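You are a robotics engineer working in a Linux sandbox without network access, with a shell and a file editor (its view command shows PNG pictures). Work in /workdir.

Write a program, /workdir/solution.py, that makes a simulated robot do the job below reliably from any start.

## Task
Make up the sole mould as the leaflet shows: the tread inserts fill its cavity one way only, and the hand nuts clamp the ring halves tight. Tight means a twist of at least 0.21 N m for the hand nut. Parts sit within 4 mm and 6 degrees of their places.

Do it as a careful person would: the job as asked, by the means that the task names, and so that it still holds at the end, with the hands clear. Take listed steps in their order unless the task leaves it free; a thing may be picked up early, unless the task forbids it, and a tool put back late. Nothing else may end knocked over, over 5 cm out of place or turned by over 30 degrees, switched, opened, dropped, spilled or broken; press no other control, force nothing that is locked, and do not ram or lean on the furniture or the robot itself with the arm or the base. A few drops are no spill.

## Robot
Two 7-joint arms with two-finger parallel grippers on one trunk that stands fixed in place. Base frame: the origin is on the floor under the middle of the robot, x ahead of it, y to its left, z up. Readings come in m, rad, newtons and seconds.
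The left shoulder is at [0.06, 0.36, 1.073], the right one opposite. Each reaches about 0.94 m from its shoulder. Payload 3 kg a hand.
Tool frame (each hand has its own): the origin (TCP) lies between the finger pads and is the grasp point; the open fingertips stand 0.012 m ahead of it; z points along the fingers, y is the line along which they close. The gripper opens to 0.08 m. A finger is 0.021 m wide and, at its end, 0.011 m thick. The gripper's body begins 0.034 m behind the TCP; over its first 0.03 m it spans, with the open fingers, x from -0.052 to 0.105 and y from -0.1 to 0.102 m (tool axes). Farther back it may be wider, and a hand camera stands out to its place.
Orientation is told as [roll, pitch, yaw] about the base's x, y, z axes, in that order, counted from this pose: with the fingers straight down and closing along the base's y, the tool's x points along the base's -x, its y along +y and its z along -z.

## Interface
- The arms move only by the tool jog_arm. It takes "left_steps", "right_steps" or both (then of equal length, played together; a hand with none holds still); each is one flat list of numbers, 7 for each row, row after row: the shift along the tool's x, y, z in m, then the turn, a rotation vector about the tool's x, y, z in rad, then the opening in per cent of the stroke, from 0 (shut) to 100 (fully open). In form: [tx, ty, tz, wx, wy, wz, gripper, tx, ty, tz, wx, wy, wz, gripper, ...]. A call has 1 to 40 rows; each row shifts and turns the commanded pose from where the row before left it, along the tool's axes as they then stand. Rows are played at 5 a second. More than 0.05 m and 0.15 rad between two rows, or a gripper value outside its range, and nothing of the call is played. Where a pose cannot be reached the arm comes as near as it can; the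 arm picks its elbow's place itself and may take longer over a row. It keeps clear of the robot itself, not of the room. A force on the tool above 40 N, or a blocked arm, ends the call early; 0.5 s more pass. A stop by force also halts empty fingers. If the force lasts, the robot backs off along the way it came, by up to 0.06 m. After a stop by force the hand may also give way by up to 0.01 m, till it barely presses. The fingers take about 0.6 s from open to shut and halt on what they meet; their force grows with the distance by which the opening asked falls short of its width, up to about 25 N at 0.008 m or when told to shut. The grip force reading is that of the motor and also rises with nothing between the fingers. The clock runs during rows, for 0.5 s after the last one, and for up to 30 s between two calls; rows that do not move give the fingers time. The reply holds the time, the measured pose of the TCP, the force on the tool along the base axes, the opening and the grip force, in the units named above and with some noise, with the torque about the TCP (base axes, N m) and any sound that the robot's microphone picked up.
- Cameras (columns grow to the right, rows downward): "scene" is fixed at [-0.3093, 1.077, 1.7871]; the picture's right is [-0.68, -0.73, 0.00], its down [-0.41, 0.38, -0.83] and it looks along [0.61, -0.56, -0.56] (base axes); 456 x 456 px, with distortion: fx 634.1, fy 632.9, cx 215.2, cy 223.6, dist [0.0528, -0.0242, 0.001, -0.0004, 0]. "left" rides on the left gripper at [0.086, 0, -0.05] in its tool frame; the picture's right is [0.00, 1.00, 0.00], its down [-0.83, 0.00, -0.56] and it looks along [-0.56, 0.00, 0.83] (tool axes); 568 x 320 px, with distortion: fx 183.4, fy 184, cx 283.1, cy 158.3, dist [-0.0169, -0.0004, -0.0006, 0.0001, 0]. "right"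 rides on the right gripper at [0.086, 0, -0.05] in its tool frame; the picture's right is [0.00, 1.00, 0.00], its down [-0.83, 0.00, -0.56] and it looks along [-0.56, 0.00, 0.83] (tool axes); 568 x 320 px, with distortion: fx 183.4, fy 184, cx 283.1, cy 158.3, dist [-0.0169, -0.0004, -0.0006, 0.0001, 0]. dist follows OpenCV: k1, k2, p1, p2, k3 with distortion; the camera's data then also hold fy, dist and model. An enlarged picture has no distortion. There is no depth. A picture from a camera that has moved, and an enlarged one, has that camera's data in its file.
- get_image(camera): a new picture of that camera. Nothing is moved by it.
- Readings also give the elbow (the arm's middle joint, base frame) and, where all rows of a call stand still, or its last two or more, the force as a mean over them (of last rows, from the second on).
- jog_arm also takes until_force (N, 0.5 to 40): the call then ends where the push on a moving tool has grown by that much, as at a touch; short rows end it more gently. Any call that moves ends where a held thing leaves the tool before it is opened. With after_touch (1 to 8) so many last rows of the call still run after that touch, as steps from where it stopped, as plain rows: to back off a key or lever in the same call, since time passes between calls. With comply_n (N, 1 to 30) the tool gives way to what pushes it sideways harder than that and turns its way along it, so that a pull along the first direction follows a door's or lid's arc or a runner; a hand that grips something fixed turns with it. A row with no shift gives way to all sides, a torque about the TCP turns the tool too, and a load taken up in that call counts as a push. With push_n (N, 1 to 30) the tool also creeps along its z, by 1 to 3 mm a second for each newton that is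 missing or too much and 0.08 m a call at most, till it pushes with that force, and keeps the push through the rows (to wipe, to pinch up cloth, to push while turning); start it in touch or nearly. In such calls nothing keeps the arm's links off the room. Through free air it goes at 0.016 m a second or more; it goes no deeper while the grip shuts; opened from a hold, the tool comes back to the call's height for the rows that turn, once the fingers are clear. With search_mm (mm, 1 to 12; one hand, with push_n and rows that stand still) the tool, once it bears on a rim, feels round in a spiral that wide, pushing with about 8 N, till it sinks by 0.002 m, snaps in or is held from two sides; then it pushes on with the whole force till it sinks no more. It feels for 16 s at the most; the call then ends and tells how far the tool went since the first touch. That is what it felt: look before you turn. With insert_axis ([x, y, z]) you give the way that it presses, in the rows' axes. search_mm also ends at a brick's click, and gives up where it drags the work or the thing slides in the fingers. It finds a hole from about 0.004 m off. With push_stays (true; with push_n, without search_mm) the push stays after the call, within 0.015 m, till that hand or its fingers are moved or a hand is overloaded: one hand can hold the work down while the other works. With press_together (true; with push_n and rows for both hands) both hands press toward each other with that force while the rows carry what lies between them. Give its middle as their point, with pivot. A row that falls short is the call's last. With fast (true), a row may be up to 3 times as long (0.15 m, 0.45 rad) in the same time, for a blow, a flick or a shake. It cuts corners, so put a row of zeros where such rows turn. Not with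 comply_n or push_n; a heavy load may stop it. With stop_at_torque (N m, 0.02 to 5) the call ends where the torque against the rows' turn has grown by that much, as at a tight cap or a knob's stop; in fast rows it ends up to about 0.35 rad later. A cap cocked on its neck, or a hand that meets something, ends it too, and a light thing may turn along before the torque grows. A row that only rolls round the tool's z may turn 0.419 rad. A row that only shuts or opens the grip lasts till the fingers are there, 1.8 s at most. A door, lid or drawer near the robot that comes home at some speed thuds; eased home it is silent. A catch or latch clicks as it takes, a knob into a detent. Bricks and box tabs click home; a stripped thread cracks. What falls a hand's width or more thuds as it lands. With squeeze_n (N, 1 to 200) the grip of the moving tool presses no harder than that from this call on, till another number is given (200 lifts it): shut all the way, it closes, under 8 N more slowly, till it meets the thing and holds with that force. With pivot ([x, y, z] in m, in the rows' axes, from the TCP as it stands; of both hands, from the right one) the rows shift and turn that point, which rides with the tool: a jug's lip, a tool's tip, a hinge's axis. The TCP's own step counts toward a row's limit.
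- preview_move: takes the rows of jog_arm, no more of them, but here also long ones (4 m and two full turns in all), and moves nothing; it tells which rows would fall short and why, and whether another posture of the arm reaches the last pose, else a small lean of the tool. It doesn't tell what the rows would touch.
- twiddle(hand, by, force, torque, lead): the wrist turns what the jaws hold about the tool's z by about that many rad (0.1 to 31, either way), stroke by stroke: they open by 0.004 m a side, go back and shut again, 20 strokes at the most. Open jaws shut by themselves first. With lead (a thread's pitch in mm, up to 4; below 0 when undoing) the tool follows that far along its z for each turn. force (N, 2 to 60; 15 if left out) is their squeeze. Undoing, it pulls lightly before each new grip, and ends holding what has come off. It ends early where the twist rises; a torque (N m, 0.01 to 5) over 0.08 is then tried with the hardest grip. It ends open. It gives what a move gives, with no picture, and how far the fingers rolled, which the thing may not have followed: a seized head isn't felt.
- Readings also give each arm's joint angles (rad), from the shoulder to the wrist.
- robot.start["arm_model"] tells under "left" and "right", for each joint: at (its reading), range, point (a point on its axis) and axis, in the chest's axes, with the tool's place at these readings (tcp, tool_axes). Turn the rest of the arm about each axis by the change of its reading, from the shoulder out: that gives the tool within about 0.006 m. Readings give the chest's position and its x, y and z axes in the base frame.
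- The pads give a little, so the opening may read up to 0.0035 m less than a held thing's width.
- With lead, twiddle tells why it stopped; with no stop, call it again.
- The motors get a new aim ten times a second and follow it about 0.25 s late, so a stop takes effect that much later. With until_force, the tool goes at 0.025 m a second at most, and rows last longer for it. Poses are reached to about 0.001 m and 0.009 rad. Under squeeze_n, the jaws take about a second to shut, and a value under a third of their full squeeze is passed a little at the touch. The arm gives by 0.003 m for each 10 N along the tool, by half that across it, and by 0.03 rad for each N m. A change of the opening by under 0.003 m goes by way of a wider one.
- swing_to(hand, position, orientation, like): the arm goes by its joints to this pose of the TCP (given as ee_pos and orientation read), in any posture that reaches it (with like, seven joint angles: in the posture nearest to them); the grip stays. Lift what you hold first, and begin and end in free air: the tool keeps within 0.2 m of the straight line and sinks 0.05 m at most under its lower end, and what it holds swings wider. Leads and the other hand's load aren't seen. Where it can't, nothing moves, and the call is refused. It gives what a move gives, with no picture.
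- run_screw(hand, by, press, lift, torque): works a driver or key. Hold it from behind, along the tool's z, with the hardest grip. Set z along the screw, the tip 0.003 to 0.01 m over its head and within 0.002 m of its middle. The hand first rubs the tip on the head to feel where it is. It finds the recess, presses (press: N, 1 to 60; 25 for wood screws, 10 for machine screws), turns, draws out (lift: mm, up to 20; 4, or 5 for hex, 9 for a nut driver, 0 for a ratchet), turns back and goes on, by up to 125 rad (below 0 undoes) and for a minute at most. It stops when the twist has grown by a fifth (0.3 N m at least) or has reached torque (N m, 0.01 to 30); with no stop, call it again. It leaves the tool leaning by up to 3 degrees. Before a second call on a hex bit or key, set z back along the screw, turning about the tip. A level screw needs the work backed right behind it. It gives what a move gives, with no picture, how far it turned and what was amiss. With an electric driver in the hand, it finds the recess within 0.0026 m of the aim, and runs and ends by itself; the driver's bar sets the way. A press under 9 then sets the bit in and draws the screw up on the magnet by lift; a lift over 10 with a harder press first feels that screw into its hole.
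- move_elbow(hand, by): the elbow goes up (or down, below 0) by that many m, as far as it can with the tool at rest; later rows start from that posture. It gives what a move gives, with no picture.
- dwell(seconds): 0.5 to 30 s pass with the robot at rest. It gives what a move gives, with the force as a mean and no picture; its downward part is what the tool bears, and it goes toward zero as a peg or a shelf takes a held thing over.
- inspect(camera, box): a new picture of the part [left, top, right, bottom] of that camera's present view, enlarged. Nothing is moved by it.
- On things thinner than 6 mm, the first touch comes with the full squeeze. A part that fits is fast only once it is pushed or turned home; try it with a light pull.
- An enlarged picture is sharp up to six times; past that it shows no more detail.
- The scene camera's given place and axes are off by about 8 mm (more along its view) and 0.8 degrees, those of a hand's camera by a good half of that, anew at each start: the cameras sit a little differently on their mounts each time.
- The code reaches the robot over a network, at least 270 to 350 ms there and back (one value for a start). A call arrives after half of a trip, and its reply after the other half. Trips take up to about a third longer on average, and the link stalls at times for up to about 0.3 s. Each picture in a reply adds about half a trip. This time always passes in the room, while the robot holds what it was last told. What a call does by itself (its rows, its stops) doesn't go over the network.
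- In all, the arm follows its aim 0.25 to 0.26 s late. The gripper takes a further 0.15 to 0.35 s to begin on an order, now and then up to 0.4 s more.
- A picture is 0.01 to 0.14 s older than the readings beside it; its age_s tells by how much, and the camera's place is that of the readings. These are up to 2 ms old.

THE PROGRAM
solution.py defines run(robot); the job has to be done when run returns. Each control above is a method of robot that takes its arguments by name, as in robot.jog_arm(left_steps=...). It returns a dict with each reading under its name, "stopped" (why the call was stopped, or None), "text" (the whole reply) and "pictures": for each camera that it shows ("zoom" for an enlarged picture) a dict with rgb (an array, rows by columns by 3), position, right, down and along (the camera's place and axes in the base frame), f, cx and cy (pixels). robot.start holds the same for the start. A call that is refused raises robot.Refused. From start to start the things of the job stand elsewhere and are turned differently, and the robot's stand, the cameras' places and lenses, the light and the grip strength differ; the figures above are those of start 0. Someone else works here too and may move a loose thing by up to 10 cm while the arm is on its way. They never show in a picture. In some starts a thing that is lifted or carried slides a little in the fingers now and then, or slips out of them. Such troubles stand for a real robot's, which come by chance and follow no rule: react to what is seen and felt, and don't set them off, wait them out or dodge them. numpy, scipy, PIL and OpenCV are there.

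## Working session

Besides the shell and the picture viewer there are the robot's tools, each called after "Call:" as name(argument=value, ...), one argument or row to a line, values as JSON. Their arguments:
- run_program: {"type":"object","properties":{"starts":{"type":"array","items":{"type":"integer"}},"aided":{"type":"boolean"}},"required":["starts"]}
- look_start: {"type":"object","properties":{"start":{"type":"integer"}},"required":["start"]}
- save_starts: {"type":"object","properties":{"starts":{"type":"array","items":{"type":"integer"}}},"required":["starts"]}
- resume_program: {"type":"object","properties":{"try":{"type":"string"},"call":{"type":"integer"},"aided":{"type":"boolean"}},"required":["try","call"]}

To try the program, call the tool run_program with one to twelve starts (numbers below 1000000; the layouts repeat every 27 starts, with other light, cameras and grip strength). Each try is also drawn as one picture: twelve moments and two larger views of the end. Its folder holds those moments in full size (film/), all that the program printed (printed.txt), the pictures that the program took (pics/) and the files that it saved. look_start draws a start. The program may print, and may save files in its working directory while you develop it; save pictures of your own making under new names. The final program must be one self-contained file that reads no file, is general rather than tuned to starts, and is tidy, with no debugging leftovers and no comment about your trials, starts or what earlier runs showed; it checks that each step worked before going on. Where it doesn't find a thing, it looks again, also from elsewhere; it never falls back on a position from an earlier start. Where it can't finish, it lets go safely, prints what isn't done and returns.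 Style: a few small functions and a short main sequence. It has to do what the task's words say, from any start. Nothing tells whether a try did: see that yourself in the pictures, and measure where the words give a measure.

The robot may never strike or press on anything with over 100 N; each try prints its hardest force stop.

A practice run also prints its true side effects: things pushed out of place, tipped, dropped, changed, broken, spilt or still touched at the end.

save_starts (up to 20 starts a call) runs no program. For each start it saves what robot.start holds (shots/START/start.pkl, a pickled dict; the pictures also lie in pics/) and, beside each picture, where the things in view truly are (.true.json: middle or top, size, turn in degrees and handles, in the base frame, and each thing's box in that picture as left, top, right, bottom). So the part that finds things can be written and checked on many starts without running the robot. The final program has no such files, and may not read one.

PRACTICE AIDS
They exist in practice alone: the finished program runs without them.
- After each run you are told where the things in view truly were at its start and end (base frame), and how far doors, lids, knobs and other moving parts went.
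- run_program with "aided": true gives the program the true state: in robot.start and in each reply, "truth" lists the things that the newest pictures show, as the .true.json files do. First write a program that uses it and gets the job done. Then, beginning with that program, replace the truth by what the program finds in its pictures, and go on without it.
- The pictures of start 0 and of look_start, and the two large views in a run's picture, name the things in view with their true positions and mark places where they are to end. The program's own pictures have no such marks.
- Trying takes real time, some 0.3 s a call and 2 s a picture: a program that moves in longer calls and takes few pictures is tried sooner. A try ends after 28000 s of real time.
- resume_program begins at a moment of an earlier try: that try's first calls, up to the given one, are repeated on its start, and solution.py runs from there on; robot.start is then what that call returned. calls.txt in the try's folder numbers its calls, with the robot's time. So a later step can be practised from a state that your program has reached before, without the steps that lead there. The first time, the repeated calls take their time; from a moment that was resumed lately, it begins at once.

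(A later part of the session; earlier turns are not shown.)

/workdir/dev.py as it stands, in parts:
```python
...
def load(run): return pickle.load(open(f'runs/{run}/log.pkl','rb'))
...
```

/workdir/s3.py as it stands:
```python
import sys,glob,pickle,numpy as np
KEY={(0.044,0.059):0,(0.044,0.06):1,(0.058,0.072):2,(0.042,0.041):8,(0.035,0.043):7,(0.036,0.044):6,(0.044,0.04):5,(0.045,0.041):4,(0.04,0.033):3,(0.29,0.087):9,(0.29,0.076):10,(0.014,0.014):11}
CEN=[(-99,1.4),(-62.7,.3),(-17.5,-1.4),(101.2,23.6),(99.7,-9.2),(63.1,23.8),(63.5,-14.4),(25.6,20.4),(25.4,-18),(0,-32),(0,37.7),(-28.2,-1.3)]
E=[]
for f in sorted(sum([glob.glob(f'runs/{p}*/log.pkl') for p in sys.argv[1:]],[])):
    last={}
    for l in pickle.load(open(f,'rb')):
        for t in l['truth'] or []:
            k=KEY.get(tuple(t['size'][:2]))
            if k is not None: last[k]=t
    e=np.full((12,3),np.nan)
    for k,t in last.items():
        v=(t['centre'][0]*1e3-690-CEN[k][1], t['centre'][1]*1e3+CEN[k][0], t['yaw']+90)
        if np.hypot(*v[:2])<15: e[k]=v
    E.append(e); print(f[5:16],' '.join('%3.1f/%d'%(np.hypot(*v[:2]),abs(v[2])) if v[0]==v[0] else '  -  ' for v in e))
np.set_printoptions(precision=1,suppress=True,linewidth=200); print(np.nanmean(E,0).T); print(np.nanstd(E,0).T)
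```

Call:
run_program(
  starts=[3,7,9,10,12,15,30,31,36,37,39,42],
  aided=true,
)

```text
start 3: the program ran to its end; ended at 3059 s after 1274 calls; force stops 0; side effects: none; picture: runs/042_start3/film.png
truly, at the start (base frame, m): heel tip insert middle [0.729, 0.318, 0.75], turned 93.0 degrees; heel insert middle [0.802, 0.223, 0.75], turned -82.0 degrees; waist insert middle [0.626, 0.451, 0.75], turned -69.0 degrees; size plug middle [0.642, -0.307, 0.767], turned -104.0 degrees; ball insert middle [0.805, 0.451, 0.75], turned 8.0 degrees; ball insert middle [0.629, 0.205, 0.75], turned -9.0 degrees; tread insert middle [0.734, 0.422, 0.75], turned -99.0 degrees; tread insert middle [0.81, 0.292, 0.75], turned 177.0 degrees; toe insert middle [0.61, 0.288, 0.75], turned -135.0 degrees; toe insert middle [0.7, 0.232, 0.75], turned -110.0 degrees; guide pillar middle [0.698, -0.249, 0.763], turned -90.0 degrees; guide pillar middle [0.698, -0.293, 0.763], turned -90.0 degrees; guide pillar middle [0.698, -0.337, 0.763], turned -90.0 degrees; guide pillar middle [0.698, -0.381, 0.763], turned -90.0 degrees; ring half middle [0.905, 0.126, 0.755], turned -91.0 degrees; ring half middle [0.878, -0.198, 0.755], turned -78.0 degrees
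truly, at the end (base frame, m): heel tip insert middle [0.69, 0.1, 0.77], turned -91.0 degrees; heel insert middle [0.69, 0.064, 0.77], turned -91.0 degrees; waist insert middle [0.689, 0.02, 0.77], turned -90.0 degrees; size plug middle [0.688, 0.03, 0.771], turned -91.0 degrees; ball insert middle [0.671, -0.025, 0.77], turned -90.0 degrees; ball insert middle [0.711, -0.027, 0.77], turned -90.0 degrees; tread insert middle [0.674, -0.063, 0.77], turned -90.0 degrees; tread insert middle [0.714, -0.064, 0.77], turned -89.0 degrees; toe insert middle [0.682, -0.1, 0.77], turned -90.0 degrees; toe insert middle [0.715, -0.102, 0.77], turned -89.0 degrees; guide pillar middle [0.75, 0.125, 0.773], turned -89.0 degrees; guide pillar middle [0.63, 0.125, 0.773], turned -89.0 degrees; guide pillar middle [0.75, -0.125, 0.773], turned -97.0 degrees; ring half middle [0.657, 0.0, 0.785], turned -90.0 degrees; ring half middle [0.727, -0.001, 0.785], turned -90.0 degrees; hand nut middle [0.746, 0.045, 0.792], turned -109.0 degrees
waist insert: it slipped out of the fingers
far toe insert: it slipped out of the fingers
near tread insert: it slipped out of the fingers
near ball insert: it slipped out of the fingers

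start 7: the program ran to its end; ended at 2617 s after 1260 calls; force stops 0; side effects: none; picture: runs/042_start7/film.png
truly, at the start (base frame, m): heel tip insert middle [0.725, 0.32, 0.75], turned 68.0 degrees; heel insert middle [0.89, 0.232, 0.75], turned -95.0 degrees; waist insert middle [0.634, 0.408, 0.75], turned -66.0 degrees; size plug middle [0.638, -0.314, 0.767], turned -88.0 degrees; ball insert middle [0.829, 0.427, 0.75], turned 10.0 degrees; ball insert middle [0.601, 0.187, 0.75], turned -14.0 degrees; tread insert middle [0.737, 0.446, 0.75], turned -71.0 degrees; tread insert middle [0.808, 0.274, 0.75], turned 158.0 degrees; toe insert middle [0.616, 0.313, 0.75], turned -107.0 degrees; toe insert middle [0.72, 0.234, 0.75], turned -95.0 degrees; guide pillar middle [0.698, -0.249, 0.763], turned -90.0 degrees; guide pillar middle [0.698, -0.293, 0.763], turned -90.0 degrees; guide pillar middle [0.698, -0.337, 0.763], turned -90.0 degrees; guide pillar middle [0.698, -0.381, 0.763], turned -90.0 degrees; ring half middle [0.838, 0.039, 0.755], turned -89.0 degrees; ring half middle [0.839, -0.314, 0.755], turned -91.0 degrees
truly, at the end (base frame, m): heel tip insert middle [0.691, 0.1, 0.77], turned -90.0 degrees; heel insert middle [0.69, 0.063, 0.77], turned -90.0 degrees; waist insert middle [0.689, 0.019, 0.77], turned -90.0 degrees; size plug middle [0.688, 0.03, 0.771], turned -90.0 degrees; ball insert middle [0.672, -0.028, 0.77], turned -90.0 degrees; ball insert middle [0.711, -0.024, 0.77], turned -90.0 degrees; tread insert middle [0.675, -0.064, 0.77], turned -90.0 degrees; tread insert middle [0.714, -0.064, 0.77], turned -90.0 degrees; toe insert middle [0.681, -0.101, 0.77], turned -89.0 degrees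; toe insert middle [0.715, -0.102, 0.77], turned -90.0 degrees; guide pillar middle [0.75, 0.125, 0.773], turned -89.0 degrees; guide pillar middle [0.63, 0.125, 0.773], turned -89.0 degrees; guide pillar middle [0.75, -0.125, 0.773], turned -86.0 degrees; guide pillar middle [0.63, -0.125, 0.773], turned -90.0 degrees; ring half middle [0.657, 0.0, 0.785], turned -90.0 degrees; ring half middle [0.729, 0.001, 0.785], turned -90.0 degrees
far toe insert: it is no longer where it was seen
near tread insert: it slipped out of the fingers
guide pillar: it did not go in
red ring half: it slipped out of the fingers

start 9: the program ran to its end; ended at 3291 s after 1337 calls; force stops 0; side effects: none; picture: runs/042_start9/film.png
truly, at the start (base frame, m): heel tip insert middle [0.717, 0.308, 0.75], turned 69.0 degrees; heel insert middle [0.81, 0.261, 0.75], turned -97.0 degrees; waist insert middle [0.647, 0.442, 0.75], turned -84.0 degrees; size plug middle [0.654, -0.314, 0.767], turned -84.0 degrees; ball insert middle [0.854, 0.4, 0.75], turned -3.0 degrees; ball insert middle [0.609, 0.197, 0.75], turned -14.0 degrees; tread insert middle [0.729, 0.393, 0.75], turned -83.0 degrees; tread insert middle [0.806, 0.333, 0.75], turned 165.0 degrees; toe insert middle [0.746, 0.195, 0.75], turned -90.0 degrees; toe insert middle [0.806, 0.189, 0.75], turned -105.0 degrees; guide pillar middle [0.698, -0.249, 0.763], turned -90.0 degrees; guide pillar middle [0.698, -0.293, 0.763], turned -90.0 degrees; guide pillar middle [0.698, -0.337, 0.763], turned -90.0 degrees; guide pillar middle [0.698, -0.381, 0.763], turned -90.0 degrees; ring half middle [0.928, 0.115, 0.755], turned -91.0 degrees; ring half middle [0.882, -0.259, 0.755], turned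 -109.0 degrees
truly, at the end (base frame, m): heel tip insert middle [0.689, 0.098, 0.77], turned -90.0 degrees; heel insert middle [0.69, 0.061, 0.77], turned -90.0 degrees; waist insert middle [0.691, 0.017, 0.77], turned -90.0 degrees; size plug middle [0.69, 0.027, 0.771], turned -90.0 degrees; ball insert middle [0.671, -0.027, 0.77], turned -89.0 degrees; ball insert middle [0.712, -0.028, 0.77], turned -89.0 degrees; tread insert middle [0.676, -0.064, 0.77], turned -88.0 degrees; tread insert middle [0.714, -0.064, 0.77], turned -89.0 degrees; toe insert middle [0.681, -0.101, 0.77], turned -88.0 degrees; toe insert middle [0.715, -0.102, 0.77], turned -90.0 degrees; guide pillar middle [0.75, 0.125, 0.773], turned -87.0 degrees; guide pillar middle [0.63, 0.125, 0.773], turned -81.0 degrees; guide pillar middle [0.75, -0.125, 0.773], turned -89.0 degrees; guide pillar middle [0.63, -0.125, 0.773], turned -84.0 degrees; ring half middle [0.657, 0.0, 0.785], turned -90.0 degrees; ring half middle [0.727, -0.001, 0.785], turned -90.0 degrees
waist insert: it slipped out of the fingers
waist insert: it slipped out of the fingers
far toe insert: it slipped out of the fingers
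far tread insert: it slipped out of the fingers

start 10: the program ran to its end; ended at 3123 s after 1365 calls; force stops 0; side effects: none; picture: runs/042_start10/film.png
truly, at the start (base frame, m): heel tip insert middle [0.724, 0.327, 0.75], turned 76.0 degrees; heel insert middle [0.796, 0.245, 0.75], turned -70.0 degrees; waist insert middle [0.644, 0.442, 0.75], turned -75.0 degrees; size plug middle [0.649, -0.302, 0.767], turned -78.0 degrees; ball insert middle [0.906, 0.275, 0.75], turned -2.0 degrees; ball insert middle [0.611, 0.254, 0.75], turned -20.0 degrees; tread insert middle [0.728, 0.416, 0.75], turned -95.0 degrees; tread insert middle [0.864, 0.338, 0.75], turned -165.0 degrees; toe insert middle [0.624, 0.329, 0.75], turned -150.0 degrees; toe insert middle [0.704, 0.234, 0.75], turned -108.0 degrees; guide pillar middle [0.698, -0.249, 0.763], turned -90.0 degrees; guide pillar middle [0.698, -0.293, 0.763], turned -90.0 degrees; guide pillar middle [0.698, -0.337, 0.763], turned -90.0 degrees; guide pillar middle [0.698, -0.381, 0.763], turned -90.0 degrees; ring half middle [0.881, 0.04, 0.755], turned -82.0 degrees; ring half middle [0.767, -0.332, 0.755], turned -90.0 degrees
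truly, at the end (base frame, m): heel tip insert middle [0.69, 0.1, 0.77], turned -90.0 degrees; heel insert middle [0.689, 0.063, 0.77], turned -90.0 degrees; waist insert middle [0.689, 0.018, 0.77], turned -90.0 degrees; size plug middle [0.688, 0.028, 0.771], turned -90.0 degrees; ball insert middle [0.671, -0.026, 0.77], turned -89.0 degrees; ball insert middle [0.712, -0.026, 0.77], turned -90.0 degrees; tread insert middle [0.674, -0.063, 0.77], turned -90.0 degrees; tread insert middle [0.714, -0.063, 0.77], turned -89.0 degrees; toe insert middle [0.681, -0.1, 0.77], turned -90.0 degrees; toe insert middle [0.715, -0.102, 0.77], turned -90.0 degrees; guide pillar middle [0.75, 0.125, 0.773], turned -88.0 degrees; guide pillar middle [0.63, 0.125, 0.773], turned -78.0 degrees; guide pillar middle [0.75, -0.125, 0.773], turned -81.0 degrees; guide pillar middle [0.63, -0.125, 0.773], turned -86.0 degrees; ring half middle [0.657, 0.001, 0.785], turned -90.0 degrees; ring half middle [0.728, -0.001, 0.785], turned -90.0 degrees
near ball insert: it slipped out of the fingers
guide pillar: it did not go in
guide pillar: the fingers did not close on it

start 12: the program ran to its end; ended at 2723 s after 1208 calls; force stops 0; side effects: none; picture: runs/042_start12/film.png
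truly, at the start (base frame, m): heel tip insert middle [0.726, 0.261, 0.75], turned 86.0 degrees; heel insert middle [0.859, 0.25, 0.75], turned -88.0 degrees; waist insert middle [0.633, 0.448, 0.75], turned -63.0 degrees; size plug middle [0.655, -0.315, 0.767], turned -98.0 degrees; ball insert middle [0.908, 0.372, 0.75], turned -9.0 degrees; ball insert middle [0.611, 0.197, 0.75], turned -10.0 degrees; tread insert middle [0.723, 0.43, 0.75], turned -90.0 degrees; tread insert middle [0.821, 0.343, 0.75], turned 166.0 degrees; toe insert middle [0.706, 0.348, 0.75], turned -150.0 degrees; toe insert middle [0.738, 0.189, 0.75], turned -84.0 degrees; guide pillar middle [0.698, -0.249, 0.763], turned -90.0 degrees; guide pillar middle [0.698, -0.293, 0.763], turned -90.0 degrees; guide pillar middle [0.698, -0.337, 0.763], turned -90.0 degrees; guide pillar middle [0.698, -0.381, 0.763], turned -90.0 degrees; ring half middle [0.881, 0.045, 0.755], turned -70.0 degrees; ring half middle [0.858, -0.288, 0.755], turned -82.0 degrees
truly, at the end (base frame, m): heel tip insert middle [0.69, 0.1, 0.77], turned -90.0 degrees; heel insert middle [0.689, 0.064, 0.77], turned -90.0 degrees; waist insert middle [0.689, 0.018, 0.77], turned -90.0 degrees; size plug middle [0.688, 0.029, 0.771], turned -91.0 degrees; ball insert middle [0.673, -0.027, 0.77], turned -90.0 degrees; ball insert middle [0.712, -0.026, 0.77], turned -90.0 degrees; tread insert middle [0.676, -0.064, 0.77], turned -89.0 degrees; tread insert middle [0.714, -0.063, 0.77], turned -90.0 degrees; toe insert middle [0.681, -0.1, 0.77], turned -89.0 degrees; toe insert middle [0.715, -0.103, 0.77], turned -91.0 degrees; guide pillar middle [0.75, 0.125, 0.773], turned -90.0 degrees; guide pillar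 middle [0.63, 0.125, 0.773], turned -91.0 degrees; guide pillar middle [0.749, -0.125, 0.773], turned -101.0 degrees; guide pillar middle [0.63, -0.125, 0.773], turned -82.0 degrees; ring half middle [0.657, 0.0, 0.785], turned -90.0 degrees; ring half middle [0.727, 0.0, 0.785], turned -90.0 degrees
far tread insert: it slipped out of the fingers

start 15: the program ran to its end; ended at 3169 s after 1276 calls; force stops 0; side effects: none; picture: runs/042_start15/film.png
truly, at the start (base frame, m): heel tip insert middle [0.722, 0.302, 0.75], turned 74.0 degrees; heel insert middle [0.805, 0.253, 0.75], turned -90.0 degrees; waist insert middle [0.633, 0.426, 0.75], turned -54.0 degrees; size plug middle [0.645, -0.315, 0.767], turned -90.0 degrees; ball insert middle [0.847, 0.443, 0.75], turned -18.0 degrees; ball insert middle [0.626, 0.227, 0.75], turned 13.0 degrees; tread insert middle [0.726, 0.429, 0.75], turned -102.0 degrees; tread insert middle [0.813, 0.332, 0.75], turned 175.0 degrees; toe insert middle [0.605, 0.334, 0.75], turned -128.0 degrees; toe insert middle [0.721, 0.227, 0.75], turned -103.0 degrees; guide pillar middle [0.698, -0.249, 0.763], turned -90.0 degrees; guide pillar middle [0.698, -0.293, 0.763], turned -90.0 degrees; guide pillar middle [0.698, -0.337, 0.763], turned -90.0 degrees; guide pillar middle [0.698, -0.381, 0.763], turned -90.0 degrees; ring half middle [0.914, 0.151, 0.755], turned -96.0 degrees; ring half middle [0.902, -0.289, 0.755], turned -93.0 degrees
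truly, at the end (base frame, m): heel tip insert middle [0.69, 0.1, 0.77], turned -90.0 degrees; heel insert middle [0.689, 0.064, 0.77], turned -90.0 degrees; waist insert middle [0.69, 0.02, 0.77], turned -90.0 degrees; size plug middle [0.688, 0.031, 0.771], turned -90.0 degrees; ball insert middle [0.671, -0.025, 0.77], turned -90.0 degrees; ball insert middle [0.711, -0.024, 0.77], turned -89.0 degrees; tread insert middle [0.675, -0.062, 0.77], turned -89.0 degrees; tread insert middle [0.714, -0.061, 0.77], turned -90.0 degrees; toe insert middle [0.68, -0.1, 0.77], turned -90.0 degrees; toe insert middle [0.715, -0.101, 0.77], turned -90.0 degrees; guide pillar middle [0.75, 0.125, 0.773], turned -88.0 degrees; guide pillar middle [0.63, 0.125, 0.773], turned -88.0 degrees; guide pillar middle [0.75, -0.125, 0.773], turned -93.0 degrees; guide pillar middle [0.63, -0.125, 0.773], turned -86.0 degrees; ring half middle [0.657, 0.001, 0.785], turned -90.0 degrees; ring half middle [0.727, 0.0, 0.785], turned -90.0 degrees
heel insert: it slipped out of the fingers
near ball insert: it is no longer where it was seen
near ball insert: it slipped out of the fingers
guide pillar: it did not go in

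start 30: the program ran to its end; ended at 2397 s after 1165 calls; force stops 0; side effects: none; picture: runs/042_start30/film.png
truly, at the start (base frame, m): heel tip insert middle [0.729, 0.318, 0.75], turned 93.0 degrees; heel insert middle [0.802, 0.223, 0.75], turned -82.0 degrees; waist insert middle [0.626, 0.451, 0.75], turned -69.0 degrees; size plug middle [0.642, -0.307, 0.767], turned -104.0 degrees; ball insert middle [0.805, 0.451, 0.75], turned 8.0 degrees; ball insert middle [0.629, 0.205, 0.75], turned -9.0 degrees; tread insert middle [0.734, 0.422, 0.75], turned -99.0 degrees; tread insert middle [0.81, 0.292, 0.75], turned 177.0 degrees; toe insert middle [0.61, 0.288, 0.75], turned -135.0 degrees; toe insert middle [0.7, 0.232, 0.75], turned -110.0 degrees; guide pillar middle [0.698, -0.249, 0.763], turned -90.0 degrees; guide pillar middle [0.698, -0.293, 0.763], turned -90.0 degrees; guide pillar middle [0.698, -0.337, 0.763], turned -90.0 degrees; guide pillar middle [0.698, -0.381, 0.763], turned -90.0 degrees; ring half middle [0.905, 0.126, 0.755], turned -91.0 degrees; ring half middle [0.878, -0.198, 0.755], turned -78.0 degrees
truly, at the end (base frame, m): heel tip insert middle [0.691, 0.1, 0.77], turned -91.0 degrees; heel insert middle [0.69, 0.063, 0.77], turned -91.0 degrees; waist insert middle [0.69, 0.018, 0.77], turned -88.0 degrees; size plug middle [0.688, 0.028, 0.771], turned -89.0 degrees; ball insert middle [0.672, -0.026, 0.77], turned -88.0 degrees; ball insert middle [0.711, -0.025, 0.77], turned -88.0 degrees; tread insert middle [0.676, -0.064, 0.77], turned -89.0 degrees; tread insert middle [0.714, -0.063, 0.77], turned -90.0 degrees; toe insert middle [0.681, -0.1, 0.771], turned -89.0 degrees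; toe insert middle [0.714, -0.102, 0.77], turned -89.0 degrees; guide pillar middle [0.75, 0.125, 0.773], turned -35.0 degrees; guide pillar middle [0.63, 0.125, 0.773], turned -92.0 degrees; guide pillar middle [0.75, -0.125, 0.773], turned -90.0 degrees; guide pillar middle [0.63, -0.125, 0.773], turned -90.0 degrees; ring half middle [0.657, 0.001, 0.785], turned -90.0 degrees; ring half middle [0.729, 0.0, 0.785], turned -90.0 degrees
heel tip insert: it is no longer where it was seen
guide pillar: it slipped out of the fingers

start 31: the program ran to its end; ended at 3071 s after 1282 calls; force stops 0; side effects: none; picture: runs/042_start31/film.png
truly, at the start (base frame, m): heel tip insert middle [0.717, 0.328, 0.75], turned 90.0 degrees; heel insert middle [0.833, 0.239, 0.75], turned -75.0 degrees; waist insert middle [0.658, 0.418, 0.75], turned -65.0 degrees; size plug middle [0.662, -0.328, 0.767], turned -88.0 degrees; ball insert middle [0.877, 0.384, 0.75], turned 23.0 degrees; ball insert middle [0.609, 0.195, 0.75], turned -39.0 degrees; tread insert middle [0.745, 0.391, 0.75], turned -90.0 degrees; tread insert middle [0.798, 0.322, 0.75], turned 155.0 degrees; toe insert middle [0.64, 0.305, 0.75], turned -132.0 degrees; toe insert middle [0.758, 0.254, 0.75], turned -98.0 degrees; guide pillar middle [0.698, -0.249, 0.763], turned -90.0 degrees; guide pillar middle [0.698, -0.293, 0.763], turned -90.0 degrees; guide pillar middle [0.698, -0.337, 0.763], turned -90.0 degrees; guide pillar middle [0.698, -0.381, 0.763], turned -90.0 degrees; ring half middle [0.891, 0.035, 0.755], turned -98.0 degrees; ring half middle [0.871, -0.294, 0.755], turned -101.0 degrees
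truly, at the end (base frame, m): heel tip insert middle [0.69, 0.1, 0.77], turned -90.0 degrees; heel insert middle [0.689, 0.064, 0.77], turned -90.0 degrees; waist insert middle [0.69, 0.02, 0.77], turned -90.0 degrees; size plug middle [0.688, 0.031, 0.771], turned -91.0 degrees; ball insert middle [0.672, -0.026, 0.77], turned -89.0 degrees; ball insert middle [0.712, -0.027, 0.77], turned -89.0 degrees; tread insert middle [0.675, -0.063, 0.77], turned -91.0 degrees; tread insert middle [0.714, -0.064, 0.77], turned -89.0 degrees; toe insert middle [0.681, -0.1, 0.77], turned -90.0 degrees; toe insert middle [0.714, -0.102, 0.77], turned -89.0 degrees; guide pillar middle [0.749, 0.125, 0.773], turned -78.0 degrees; guide pillar middle [0.629, 0.125, 0.773], turned -79.0 degrees; guide pillar middle [0.75, -0.125, 0.773], turned -86.0 degrees; guide pillar middle [0.63, -0.125, 0.773], turned -79.0 degrees; ring half middle [0.656, 0.0, 0.785], turned -90.0 degrees; ring half middle [0.727, -0.001, 0.785], turned -90.0 degrees
waist insert: it slipped out of the fingers
near ball insert: it slipped out of the fingers
near ball insert: it slipped out of the fingers
guide pillar: it did not go in
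guide pillar: it slipped out of the fingers

start 36: the program ran to its end; ended at 3862 s after 1592 calls; force stops 1, the hardest at 40 N; side effects: none; picture: runs/042_start36/film.png
truly, at the start (base frame, m): heel tip insert middle [0.717, 0.308, 0.75], turned 69.0 degrees; heel insert middle [0.81, 0.261, 0.75], turned -97.0 degrees; waist insert middle [0.647, 0.442, 0.75], turned -84.0 degrees; size plug middle [0.654, -0.314, 0.767], turned -84.0 degrees; ball insert middle [0.854, 0.4, 0.75], turned -3.0 degrees; ball insert middle [0.609, 0.197, 0.75], turned -14.0 degrees; tread insert middle [0.729, 0.393, 0.75], turned -83.0 degrees; tread insert middle [0.806, 0.333, 0.75], turned 165.0 degrees; toe insert middle [0.746, 0.195, 0.75], turned -90.0 degrees; toe insert middle [0.806, 0.189, 0.75], turned -105.0 degrees; guide pillar middle [0.698, -0.249, 0.763], turned -90.0 degrees; guide pillar middle [0.698, -0.293, 0.763], turned -90.0 degrees; guide pillar middle [0.698, -0.337, 0.763], turned -90.0 degrees; guide pillar middle [0.698, -0.381, 0.763], turned -90.0 degrees; ring half middle [0.928, 0.115, 0.755], turned -91.0 degrees; ring half middle [0.882, -0.259, 0.755], turned -109.0 degrees
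truly, at the end (base frame, m): heel tip insert middle [0.69, 0.099, 0.77], turned -90.0 degrees; heel insert middle [0.691, 0.062, 0.77], turned -91.0 degrees; waist insert middle [0.69, 0.016, 0.77], turned -90.0 degrees; size plug middle [0.689, 0.026, 0.771], turned -90.0 degrees; ball insert middle [0.671, -0.028, 0.77], turned -90.0 degrees; ball insert middle [0.711, -0.028, 0.77], turned -90.0 degrees; tread insert middle [0.674, -0.063, 0.77], turned -90.0 degrees; tread insert middle [0.713, -0.064, 0.77], turned -90.0 degrees; toe insert middle [0.68, -0.1, 0.77], turned -90.0 degrees; toe insert middle [0.713, -0.102, 0.77], turned -91.0 degrees; guide pillar middle [0.75, 0.125, 0.773], turned -95.0 degrees; guide pillar middle [0.63, 0.125, 0.773], turned -90.0 degrees; guide pillar middle [0.75, -0.125, 0.773], turned -90.0 degrees; ring half middle [0.657, 0.0, 0.785], turned -90.0 degrees; ring half middle [0.728, 0.0, 0.785], turned -90.0 degrees; hand nut middle [0.746, 0.045, 0.792], turned -109.0 degrees
heel tip insert: the fingers came down on something
heel tip insert: the fingers came down on something

start 37: the program ran to its end; ended at 3009 s after 1233 calls; force stops 0; side effects: none; picture: runs/042_start37/film.png
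truly, at the start (base frame, m): heel tip insert middle [0.724, 0.327, 0.75], turned 76.0 degrees; heel insert middle [0.796, 0.245, 0.75], turned -70.0 degrees; waist insert middle [0.644, 0.442, 0.75], turned -75.0 degrees; size plug middle [0.649, -0.302, 0.767], turned -78.0 degrees; ball insert middle [0.906, 0.275, 0.75], turned -2.0 degrees; ball insert middle [0.611, 0.254, 0.75], turned -20.0 degrees; tread insert middle [0.728, 0.416, 0.75], turned -95.0 degrees; tread insert middle [0.864, 0.338, 0.75], turned -165.0 degrees; toe insert middle [0.624, 0.329, 0.75], turned -150.0 degrees; toe insert middle [0.704, 0.234, 0.75], turned -108.0 degrees; guide pillar middle [0.698, -0.249, 0.763], turned -90.0 degrees; guide pillar middle [0.698, -0.293, 0.763], turned -90.0 degrees; guide pillar middle [0.698, -0.337, 0.763], turned -90.0 degrees; guide pillar middle [0.698, -0.381, 0.763], turned -90.0 degrees; ring half middle [0.881, 0.04, 0.755], turned -82.0 degrees; ring half middle [0.767, -0.332, 0.755], turned -90.0 degrees
truly, at the end (base frame, m): heel tip insert middle [0.69, 0.1, 0.77], turned -91.0 degrees; heel insert middle [0.689, 0.063, 0.77], turned -90.0 degrees; waist insert middle [0.689, 0.019, 0.77], turned -90.0 degrees; size plug middle [0.688, 0.03, 0.771], turned -89.0 degrees; ball insert middle [0.673, -0.026, 0.77], turned -90.0 degrees; ball insert middle [0.712, -0.026, 0.77], turned -91.0 degrees; tread insert middle [0.674, -0.063, 0.77], turned -90.0 degrees; tread insert middle [0.714, -0.063, 0.77], turned -90.0 degrees; toe insert middle [0.68, -0.099, 0.77], turned -90.0 degrees; toe insert middle [0.713, -0.102, 0.77], turned -91.0 degrees; guide pillar middle [0.75, 0.125, 0.773], turned -92.0 degrees; guide pillar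 middle [0.63, 0.125, 0.773], turned -94.0 degrees; guide pillar middle [0.75, -0.125, 0.773], turned -90.0 degrees; guide pillar middle [0.63, -0.125, 0.773], turned -90.0 degrees; ring half middle [0.657, 0.0, 0.785], turned -90.0 degrees; ring half middle [0.728, 0.001, 0.785], turned -90.0 degrees
far toe insert: it is no longer where it was seen
red ring half: it is no longer where it was seen

start 39: the program ran to its end; ended at 2855 s after 1152 calls; force stops 0; side effects: none; picture: runs/042_start39/film.png
truly, at the start (base frame, m): heel tip insert middle [0.726, 0.261, 0.75], turned 86.0 degrees; heel insert middle [0.859, 0.25, 0.75], turned -88.0 degrees; waist insert middle [0.633, 0.448, 0.75], turned -63.0 degrees; size plug middle [0.655, -0.315, 0.767], turned -98.0 degrees; ball insert middle [0.908, 0.372, 0.75], turned -9.0 degrees; ball insert middle [0.611, 0.197, 0.75], turned -10.0 degrees; tread insert middle [0.723, 0.43, 0.75], turned -90.0 degrees; tread insert middle [0.821, 0.343, 0.75], turned 166.0 degrees; toe insert middle [0.706, 0.348, 0.75], turned -150.0 degrees; toe insert middle [0.738, 0.189, 0.75], turned -84.0 degrees; guide pillar middle [0.698, -0.249, 0.763], turned -90.0 degrees; guide pillar middle [0.698, -0.293, 0.763], turned -90.0 degrees; guide pillar middle [0.698, -0.337, 0.763], turned -90.0 degrees; guide pillar middle [0.698, -0.381, 0.763], turned -90.0 degrees; ring half middle [0.881, 0.045, 0.755], turned -70.0 degrees; ring half middle [0.858, -0.288, 0.755], turned -82.0 degrees
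truly, at the end (base frame, m): heel tip insert middle [0.69, 0.1, 0.77], turned -90.0 degrees; heel insert middle [0.69, 0.063, 0.77], turned -91.0 degrees; waist insert middle [0.689, 0.019, 0.77], turned -90.0 degrees; size plug middle [0.688, 0.03, 0.771], turned -90.0 degrees; ball insert middle [0.672, -0.024, 0.77], turned -90.0 degrees; ball insert middle [0.711, -0.026, 0.77], turned -90.0 degrees; tread insert middle [0.674, -0.062, 0.77], turned -89.0 degrees; tread insert middle [0.714, -0.062, 0.77], turned -90.0 degrees; toe insert middle [0.682, -0.099, 0.77], turned -90.0 degrees; toe insert middle [0.715, -0.101, 0.77], turned -90.0 degrees; guide pillar middle [0.75, 0.125, 0.773], turned -91.0 degrees; guide pillar middle [0.63, 0.125, 0.773], turned -83.0 degrees; guide pillar middle [0.75, -0.125, 0.773], turned -93.0 degrees; guide pillar middle [0.63, -0.125, 0.773], turned -87.0 degrees; ring half middle [0.657, 0.001, 0.785], turned -90.0 degrees; ring half middle [0.728, 0.0, 0.785], turned -90.0 degrees

start 42: the program ran to its end; ended at 2314 s after 1091 calls; force stops 0; side effects: none; picture: runs/042_start42/film.png
truly, at the start (base frame, m): heel tip insert middle [0.722, 0.302, 0.75], turned 74.0 degrees; heel insert middle [0.805, 0.253, 0.75], turned -90.0 degrees; waist insert middle [0.633, 0.426, 0.75], turned -54.0 degrees; size plug middle [0.645, -0.315, 0.767], turned -90.0 degrees; ball insert middle [0.847, 0.443, 0.75], turned -18.0 degrees; ball insert middle [0.626, 0.227, 0.75], turned 13.0 degrees; tread insert middle [0.726, 0.429, 0.75], turned -102.0 degrees; tread insert middle [0.813, 0.332, 0.75], turned 175.0 degrees; toe insert middle [0.605, 0.334, 0.75], turned -128.0 degrees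; toe insert middle [0.721, 0.227, 0.75], turned -103.0 degrees; guide pillar middle [0.698, -0.249, 0.763], turned -90.0 degrees; guide pillar middle [0.698, -0.293, 0.763], turned -90.0 degrees; guide pillar middle [0.698, -0.337, 0.763], turned -90.0 degrees; guide pillar middle [0.698, -0.381, 0.763], turned -90.0 degrees; ring half middle [0.914, 0.151, 0.755], turned -96.0 degrees; ring half middle [0.902, -0.289, 0.755], turned -93.0 degrees
truly, at the end (base frame, m): heel tip insert middle [0.69, 0.1, 0.77], turned -91.0 degrees; heel insert middle [0.69, 0.063, 0.77], turned -91.0 degrees; waist insert middle [0.69, 0.018, 0.77], turned -91.0 degrees; size plug middle [0.689, 0.028, 0.771], turned -89.0 degrees; ball insert middle [0.672, -0.025, 0.77], turned -91.0 degrees; ball insert middle [0.712, -0.027, 0.77], turned -90.0 degrees; tread insert middle [0.675, -0.064, 0.77], turned -90.0 degrees; tread insert middle [0.714, -0.064, 0.77], turned -91.0 degrees; toe insert middle [0.681, -0.1, 0.77], turned -90.0 degrees; toe insert middle [0.714, -0.103, 0.77], turned -91.0 degrees; guide pillar middle [0.75, 0.125, 0.773], turned -89.0 degrees; guide pillar middle [0.63, 0.125, 0.773], turned -88.0 degrees; guide pillar middle [0.75, -0.125, 0.773], turned -89.0 degrees; guide pillar middle [0.63, -0.125, 0.773], turned -89.0 degrees; ring half middle [0.657, 0.0, 0.785], turned -90.0 degrees; ring half middle [0.727, 0.0, 0.785], turned -90.0 degrees
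```

```bash
cd /workdir; ls -d runs/04*; python3 s3.py 042; for d in runs/042_*; do echo "== $d: $(grep -E 'fastened|twist' $d/trace.txt | grep -v '!!' | sed -E 's/ +/ /g' | cut -c1-75 | tr '\n' ';')"; done
```

```text
runs/040_start32
runs/040_start34
runs/040_start35
runs/040_start4
runs/041_start32
runs/041_start34
runs/041_start35
runs/041_start4
runs/042_start10
runs/042_start12
runs/042_start15
runs/042_start3
runs/042_start30
runs/042_start31
runs/042_start36
runs/042_start37
runs/042_start39
runs/042_start42
runs/042_start7
runs/042_start9
042_start10 1.7/0 1.3/0 0.6/0 1.6/0 0.4/0 0.2/1 1.7/0 1.6/0 1.2/1 1.4/0 1.0/0 0.7/0
042_start12 1.7/0 1.8/0 0.6/0 2.3/1 0.4/1 0.2/0 0.6/1 1.6/0 1.9/0 1.0/0 0.7/0 1.1/1
042_start15 1.7/0 1.8/0 2.9/0 1.4/0 0.9/0 2.1/0 1.6/1 1.7/1 1.1/0 1.4/0 0.7/0 2.9/0
042_start3/ 1.7/1 1.3/1 2.5/0 1.6/1 1.2/0 0.9/1 1.7/0 1.5/0 1.1/0 1.0/0 1.2/0 1.9/1
042_start30 1.1/1 0.4/1 1.5/2 0.9/1 0.4/1 0.2/0 0.6/1 0.8/2 0.6/2 1.4/0 1.3/0 0.7/1
042_start31 1.7/0 1.8/0 2.9/0 0.9/1 0.4/0 0.9/1 0.8/1 2.1/1 0.6/1 2.0/0 1.2/0 2.9/1
042_start36 1.4/0 1.0/1 2.1/0 1.0/1 0.9/0 1.2/0 1.7/0 2.5/0 2.8/0 1.0/0 0.3/0 2.2/0
042_start37 1.7/1 1.3/0 1.6/0 1.0/1 1.1/0 0.2/0 1.7/0 1.6/1 1.2/0 1.0/0 1.0/0 1.9/1
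042_start39 1.7/0 0.4/1 1.6/0 1.4/0 1.4/0 1.1/0 2.2/1 0.7/0 1.4/0 1.4/0 0.3/0 1.9/0
042_start42 1.7/1 0.4/1 1.5/1 1.8/1 0.4/0 0.9/1 0.8/0 2.1/0 0.4/1 1.0/0 0.7/0 0.4/1
042_start7/ 1.1/0 0.4/0 1.6/0 1.6/0 1.3/1 0.9/0 0.8/0 1.7/0 2.6/0 0.0/0 1.6/0 1.9/0
042_start9/ 2.6/0 1.7/0 2.5/0 1.6/0 1.3/2 0.9/1 0.6/2 2.9/1 1.9/1 1.0/0 1.2/0 1.8/0
[[-1.3 -0.6  1.   0.8  0.1  0.1 -0.8  1.1 -0.2 -1.  -0.  -0.4]
 [ 0.8  0.4  1.  -0.8 -0.3 -0.1  0.2 -0.6 -0.7  0.3 -0.2  0.8]
 [-0.3 -0.4  0.1 -0.1  0.4  0.2  0.4  0.3  0.3  0.   0.   0. ]]
[[0.5 0.6 0.6 0.8 0.6 0.3 0.8 0.5 0.7 0.4 0.7 0.6]
 [0.6 0.9 1.2 0.6 0.6 0.9 0.7 1.3 1.2 0.5 0.7 1.5]
 [0.5 0.5 0.6 0.8 0.6 0.6 0.8 0.7 0.7 0.  0.  0.7]]
== runs/042_start10: 1215 2442 twist False(744.4 46.3 797.1 | -0.1 -0.2 42.2);1227 2478 twist True(746.4 45.8 805.4 | -0.1 -0.2 135.2);1229 2481 fastened True;1348 3077 twist False(634.6 44.0 795.9 | 0.1 0.2 42.9);1360 3113 twist True(632.6 45.3 803.1 | -0.1 0.0 136.1);1362 3116 fastened True;
== runs/042_start12: 1050 1999 twist True(745.6 46.2 799.7 | 0.1 -0.1 113.6);1062 2036 twist True(745.3 45.9 803.6 | -0.1 0.1 116.0);1064 2038 fastened True;1191 2677 twist False(635.3 44.8 795.4 | 0.1 0.2 43.0);1203 2713 twist True(633.0 46.2 803.9 | 0.1 0.2 134.9);1205 2716 fastened True;
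== runs/042_start15: 1146 2583 twist False(744.6 44.6 798.3 | 0.3 0.0 42.6);1158 2621 twist True(745.4 46.7 801.8 | 0.1 -0.1 137.5);1160 2623 fastened True;1259 3120 twist True(635.0 46.1 799.9 | 0.1 0.0 118.4);1271 3158 twist True(633.3 45.5 801.3 | -0.1 -0.1 123.7);1273 3161 fastened True;
== runs/042_start3: 1115 2368 twist False(746.2 45.8 796.1 | 0.1 -0.2 42.3);1127 2403 twist True(747.6 44.5 802.2 | 0.1 0.0 133.3);1129 2406 fastened True;1257 3013 twist False(632.3 43.2 796.6 | 0.0 0.0 42.9);1269 3049 twist True(633.7 44.9 802.9 | 0.1 0.1 136.4);1271 3052 fastened True;
== runs/042_start30: 1056 1974 twist True(746.6 44.8 801.7 | 0.0 -0.2 118.8);1068 2010 twist True(745.2 46.9 803.8 | -0.1 0.0 120.4);1070 2012 fastened True;1148 2351 twist True(634.1 44.7 800.4 | 0.1 0.1 114.4);1160 2387 twist True(634.5 45.0 802.5 | 0.1 0.0 136.8);1162 2389 fastened True;
== runs/042_start31: 1130 2318 twist True(745.2 45.8 802.9 | 0.2 -0.2 125.0);1142 2355 twist True(748.1 42.9 801.6 | 0.1 -0.1 125.5);1144 2357 fastened True;1263 2990 twist False(632.5 42.9 794.8 | 0.0 -0.1 42.5);1277 3060 twist True(634.0 43.8 802.0 | 0.0 0.1 119.1);1279 3063 fastened True;
== runs/042_start36: 1431 3155 twist False(744.3 47.7 797.4 | -0.1 0.1 42.4);1447 3219 twist True(746.8 44.8 806.5 | 0.0 0.2 114.3);1449 3222 fastened True;1571 3788 twist False(638.1 45.5 794.2 | 0.1 0.1 137.4);1587 3851 twist True(634.7 44.2 801.0 | 0.1 0.3 136.2);1589 3854 fastened True;
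== runs/042_start37: 1071 2281 twist False(746.1 43.8 794.1 | 0.0 0.0 42.4);1085 2341 twist True(746.5 46.5 802.9 | 0.1 -0.1 109.9);1087 2344 fastened True;1214 2946 twist False(630.9 44.2 798.0 | 0.1 0.1 42.9);1228 2999 twist True(632.8 45.7 802.3 | -0.3 -0.3 109.5);1230 3001 fastened True;
== runs/042_start39:  998 2126 twist False(744.2 43.5 795.9 | -0.2 -0.2 42.7);1010 2164 twist True(744.9 44.3 800.4 | 0.1 -0.2 136.7);1012 2166 fastened True;1135 2809 twist False(635.3 46.5 795.6 | 0.1 0.1 42.7);1147 2845 twist True(633.7 45.8 802.8 | 0.2 0.0 136.2);1149 2847 fastened True;
== runs/042_start42:  977 1856 twist True(746.4 44.8 800.2 | 0.0 -0.1 112.8); 989 1892 twist True(746.6 44.9 803.6 | 0.1 0.0 134.0); 991 1895 fastened True;1074 2267 twist True(633.9 45.3 800.3 | -0.1 -0.2 59.2);1086 2304 twist True(633.4 45.0 801.8 | 0.1 -0.1 130.3);1088 2306 fastened True;
== runs/042_start7: 1148 2198 twist True(746.3 44.8 801.4 | 0.2 0.0 123.6);1160 2234 twist True(744.4 46.4 805.1 | 0.0 0.0 128.5);1162 2236 fastened True;1243 2571 twist True(633.0 46.5 802.7 | -0.1 -0.3 120.1);1255 2606 twist True(634.3 44.3 802.2 | 0.1 -0.5 133.3);1257 2609 fastened True;
== runs/042_start9: 1182 2574 twist True(746.3 45.1 800.3 | -0.1 -0.1 96.0);1194 2610 twist True(748.0 44.2 802.5 | -0.1 0.2 134.1);1196 2613 fastened True;1320 3244 twist False(631.4 41.0 794.7 | 0.0 -0.1 42.7);1332 3281 twist True(635.0 44.0 803.3 | -0.1 -0.1 134.8);1334 3283 fastened True;
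```

```bash
cd /workdir && grep -n -E "heel tip|!!|SWING" runs/042_start36/trace.txt | sed -E 's/ +/ /g' | cut -c1-220 | head -70
```

```text
3: 82 142 examine_plate:heel tip insert 0.93 0.13 0.21 0.22 0.27
4: 82 142 find:heel tip insert (716.4 310.9 740.0 | 0.0 0.0 69.3) [([0.717, 0.308, 0.75], 69.0, 0)]
5: 85 149 locate heel tip insert (0.1 0.1 0.0 | 0.0 0.0 -0.1) q 0.74
6: 89 160 grasp:heel tip insert grip (0.0 0.6 24.2 | 0.0 0.0 90.0) short 4.7 w 11.0 askew 0.00
9: 109 198 seen_down:heel tip insert (-1.5 -3.6 0.0 | 0.0 0.0 0.1) [([0.689, 0.097, 0.77], -90.0, 0)]
10: 109 198 sits:heel tip insert False [([0.689, 0.097, 0.77], -90.0, 0)]
12: 121 216 look_near:heel tip insert (689.6 93.8 755.6 | 1.3 4.2 -89.2) [([0.689, 0.097, 0.77], -90.0, 0)]
13: 121 216 find:heel tip insert (689.6 93.8 755.6 | 1.3 4.2 -89.2) [([0.689, 0.097, 0.77], -90.0, 0)]
15: 127 260 locate heel tip insert (4.8 2.8 0.0 | 0.0 0.0 -1.5) q 0.61
16: 130 267 grasp:heel tip insert TROUBLE the fingers came down on something (688.6 92.4 784.1 | 4.1 -1.5 0.6) w 25.6
17: 139 282 seen_down:heel tip insert (-2.2 -3.0 0.0 | 0.0 0.0 0.0) [([0.689, 0.097, 0.77], -90.0, 0)]
18: 139 282 sits:heel tip insert False [([0.689, 0.097, 0.77], -90.0, 0)]
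20: 151 301 look_near:heel tip insert (690.6 94.4 755.1 | 0.4 3.9 -89.8) [([0.689, 0.097, 0.77], -90.0, 0)]
21: 151 301 find:heel tip insert (690.6 94.4 755.1 | 0.4 3.9 -89.8) [([0.689, 0.097, 0.77], -90.0, 0)]
23: 157 344 locate heel tip insert (2.3 1.8 0.0 | -0.0 0.0 -0.3) q 0.55
24: 160 352 grasp:heel tip insert TROUBLE the fingers came down on something (692.4 90.3 783.0 | 3.8 -0.5 0.2) w 25.6
25: 169 367 seen_down:heel tip insert (-1.3 -3.7 0.0 | 0.0 0.0 -0.3) [([0.689, 0.097, 0.77], -90.0, 0)]
26: 169 367 sits:heel tip insert False [([0.689, 0.097, 0.77], -90.0, 0)]
28: 181 386 look_near:heel tip insert (689.3 92.8 756.5 | 0.0 -1.1 -90.1) [([0.689, 0.097, 0.77], -90.0, 0)]
29: 181 386 find:heel tip insert (689.3 92.8 756.5 | 0.0 -1.1 -90.1) [([0.689, 0.097, 0.77], -90.0, 0)]
31: 187 429 locate heel tip insert (3.2 0.3 0.0 | -0.0 0.0 -0.2) q 0.66
32: 191 439 grasp:heel tip insert grip (-0.0 2.5 26.6 | 0.0 0.0 90.0) short 7.1 w 10.7 askew 0.00
33: 198 455 set_aside:heel tip insert (700.0 318.0 740.0 | 0.0 0.0 270.0)
34: 202 459 locate heel tip insert (1.7 1.0 0.0 | 0.0 0.0 -1.1) q 0.85
35: 206 469 grasp:heel tip insert grip (-0.0 -1.2 23.4 | 0.0 0.0 90.0) short 3.9 w 11.1 askew 0.00
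38: 234 513 seen_down:heel tip insert (-2.7 -0.8 0.0 | 0.0 0.0 0.1) [([0.69, 0.099, 0.77], -90.0, 0)]
39: 234 513 sits:heel tip insert True [([0.69, 0.099, 0.77], -90.0, 0)]
40: 234 513 put:heel tip insert DONE
156: 759 1580 seen_down:heel tip insert (-1.8 -0.5 0.0 | 0.0 0.0 -0.6) [([0.69, 0.099, 0.77], -90.0, 0)]
166: 805 1687 !! the left tool went since the first touch: [-0.0011, -0.0003, -0.009]
167: 805 1687 !! stopped in row 10 (left hand): it sank and bears again, or is held from two sides; the commanded pose is now the measured one
202: 975 1960 seen_down:heel tip insert (0.2 -1.4 0.0 | 0.0 0.0 -0.3) [([0.69, 0.099, 0.77], -90.0, 0)]
284:1342 2606 !! fingers rolled: 1.641
285:1344 2618 !! fingers rolled: 1.641
286:1346 2631 !! fingers rolled: 1.641
287:1348 2643 !! fingers rolled: 1.641
288:1350 2654 !! fingers rolled: 1.641
289:1352 2666 !! fingers rolled: 1.641
290:1354 2678 !! fingers rolled: 1.641
291:1356 2689 !! fingers rolled: 1.641
292:1358 2701 !! fingers rolled: 1.641
293:1360 2713 !! fingers rolled: 1.641
294:1362 2724 !! fingers rolled: 1.641
295:1364 2736 !! fingers rolled: 1.641
296:1366 2748 !! fingers rolled: 1.641
297:1368 2759 !! fingers rolled: 1.641
298:1370 2770 !! fingers rolled: 1.641
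299:1372 2782 !! fingers rolled: 1.641
300:1374 2793 !! fingers rolled: 1.641
301:1376 2805 !! fingers rolled: 1.641
302:1378 2817 !! fingers rolled: 1.641
303:1380 2828 !! fingers rolled: 1.641
304:1382 2840 !! fingers rolled: 1.641
305:1384 2852 !! fingers rolled: 1.641
306:1386 2864 !! fingers rolled: 1.641
307:1388 2877 !! fingers rolled: 1.641
308:1390 2890 !! fingers rolled: 1.641
309:1392 2903 !! fingers rolled: 1.641
310:1394 2916 !! fingers rolled: 1.641
311:1396 2929 !! fingers rolled: 1.641
312:1398 2941 !! fingers rolled: 1.641
313:1400 2953 !! fingers rolled: 1.641
314:1402 2966 !! fingers rolled: 1.641
315:1404 2987 !! fingers rolled: 1.641
316:1406 2999 !! fingers rolled: 1.641
317:1408 3012 !! fingers rolled: 1.641
318:1410 3024 !! fingers rolled: 1.641
319:1412 3037 !! fingers rolled: 1.641
320:1414 3050 !! fingers rolled: 1.641
321:1416 3063 !! fingers rolled: 1.641
```

```bash
cd /workdir && grep -n -E "!!|nut" runs/042_start36/trace.txt | grep -v "rolled: 1.6[34]" | sed -E 's/ +/ /g' | cut -c1-200 | tail -32; python3 - <<'EOF'
import pickle,numpy as np,re,glob
np.set_printoptions(precision=2,suppress=True,linewidth=200)
for run in ['042_start36','042_start39','042_start42']:
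    J={j[0]:j for j in pickle.load(open(f'runs/{run}/joints.pkl','rb'))}
    tw=[(int(l.split()[0]),float(l.split()[1])) for l in open(f'runs/{run}/calls.txt') if 'twiddle' in l]
    T={int(l.split()[0]):float(l.split()[1]) for l in open(f'runs/{run}/calls.txt') if l[0].isdigit()}
    print(run, ' '.join('%.0f/%.1f'%(J[n][4][2]*1e3-700, t-T[n-1]) for n,t in tw))
EOF
```

```text
166: 805 1687 !! the left tool went since the first touch: [-0.0011, -0.0003, -0.009]
167: 805 1687 !! stopped in row 10 (left hand): it sank and bears again, or is held from two sides; the commanded pose is now the measured one
279:1320 2557 locate hand nut (0.0 1.8 0.0 | 0.0 0.0 0.0) q 0.70
280:1320 2557 find:hand nut (630.8 -265.3 756.0 | 0.0 0.0 -90.0) []
282:1326 2572 grasp:hand nut grip (1.8 0.0 20.8 | 0.0 0.0 180.0) short -0.2 w 28.9 askew 0.00
330:1439 3174 reach_nut 0.8019999999999999(747.9 44.8 805.0 | 0.3 -0.3 89.9)
333:1446 3218 !! fingers rolled: 0.367
334:1446 3218 !! stopped: the twist at the wrist rose to the torque asked for
337:1449 3222 put:hand nut DONE
338:1461 3241 locate hand nut (1.3 -0.6 0.0 | 0.0 0.0 0.0) q 0.77
339:1461 3241 find:hand nut (637.1 -352.5 756.0 | 0.0 0.0 -90.0) []
341:1467 3257 grasp:hand nut grip (-0.1 0.0 18.5 | 0.0 0.0 180.0) short -2.5 w 29.1 askew 0.00
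385:1570 3786 !! stopped: the force on the tool passed its limit at 40 N (the readings are from after the stop); the commanded pose is now the measured one
386:1570 3786 !! fingers rolled: 0.0
388:1579 3807 reach_nut 0.8014(636.5 47.3 802.2 | -0.3 -0.1 89.9)
391:1586 3850 !! fingers rolled: 0.017
392:1586 3850 !! stopped: the twist at the wrist rose to the torque asked for
395:1589 3854 put:hand nut DONE
042_start36 111/8.1 109/8.2 110/8.4 112/8.2 109/7.9 110/8.1 109/8.1 109/8.1 107/8.2 110/8.2 107/8.2 108/8.1 106/7.8 106/8.2 106/7.8 106/7.8 107/7.8 106/8.2 103/8.1 105/8.1 108/8.5 104/8.1 102/8.4 106/9.9 103/9.4 104/9.0 105/9.5 102/9.4 103/9.0 103/8.7 103/9.0 98/18.1 104/8.4 99/9.6 100/8.4 102/9.0 100/9.3 98/9.1 100/9.0 98/9.5 100/9.2 96/9.4 96/9.3 98/9.3 97/9.3 106/9.0 104/9.3 107/14.9 98/8.2 106/7.8 106/8.3 105/8.1 104/8.2 102/8.3 105/8.1 102/8.1 102/8.1 104/8.1 102/8.1 103/7.8 100/7.8 103/7.8 100/7.8 103/7.8 99/7.8 102/8.2 99/7.7 99/7.8 99/8.1 99/8.2 97/7.9 98/9.3 98/9.3 98/9.0 99/9.0 96/9.0 97/9.4 95/8.8 96/8.4 98/9.3 96/9.4 96/9.3 95/9.9 95/8.4 95/9.9 95/9.3 95/9.8 94/9.4 96/9.0 95/1.2 101/9.0 101/9.6 101/13.0
042_start39 110/9.1 107/8.8 108/8.3 108/8.3 106/8.4 108/8.6 105/9.0 108/8.3 104/8.4 104/8.4 106/8.0 106/8.3 104/8.9 105/8.5 101/9.0 104/8.4 104/8.6 102/8.3 103/8.0 101/8.5 103/8.3 100/8.8 105/9.1 102/10.1 101/9.6 101/9.6 101/9.8 98/9.6 102/9.6 102/9.3 98/9.5 99/9.2 98/9.7 99/9.7 100/9.3 98/10.0 98/9.8 96/9.5 97/9.6 97/9.6 97/9.6 96/10.0 95/10.1 94/9.7 96/9.7 100/12.8 111/9.2 108/8.1 109/9.6 108/8.5 108/9.0 107/8.0 106/8.3 109/8.1 106/8.5 106/8.5 106/8.0 106/9.1 107/8.5 103/8.9 106/8.9 104/8.3 103/8.4 104/8.4 103/8.4 104/8.9 101/8.3 102/8.0 104/8.4 101/10.9 104/10.6 100/9.8 100/9.6 102/10.8 100/9.6 100/9.5 100/10.7 99/9.6 100/9.2 99/9.6 100/9.3 97/9.2 96/9.5 98/9.7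 98/10.1 96/10.1 97/10.1 96/10.7 98/9.2 96/27.5 95/10.2 103/13.0
042_start42 111/8.0 109/8.0 108/8.4 109/8.0 108/8.3 107/8.0 108/8.0 107/8.1 107/8.0 107/8.3 105/8.1 105/8.3 107/8.3 107/8.0 104/8.0 106/8.0 103/8.1 106/8.0 102/8.1 101/8.0 103/8.0 103/8.4 103/8.0 100/14.3 104/12.9 108/8.0 107/8.0 107/8.3 105/8.1 106/8.1 106/8.3 105/8.1 104/8.1 104/8.4 104/8.1 103/8.1 104/8.1 102/8.0 102/8.0 103/8.0 101/8.0 100/8.2 102/8.0 101/8.1 101/8.0 100/8.0 99/8.4 101/8.0 98/18.9 100/26.6 102/13.2
```

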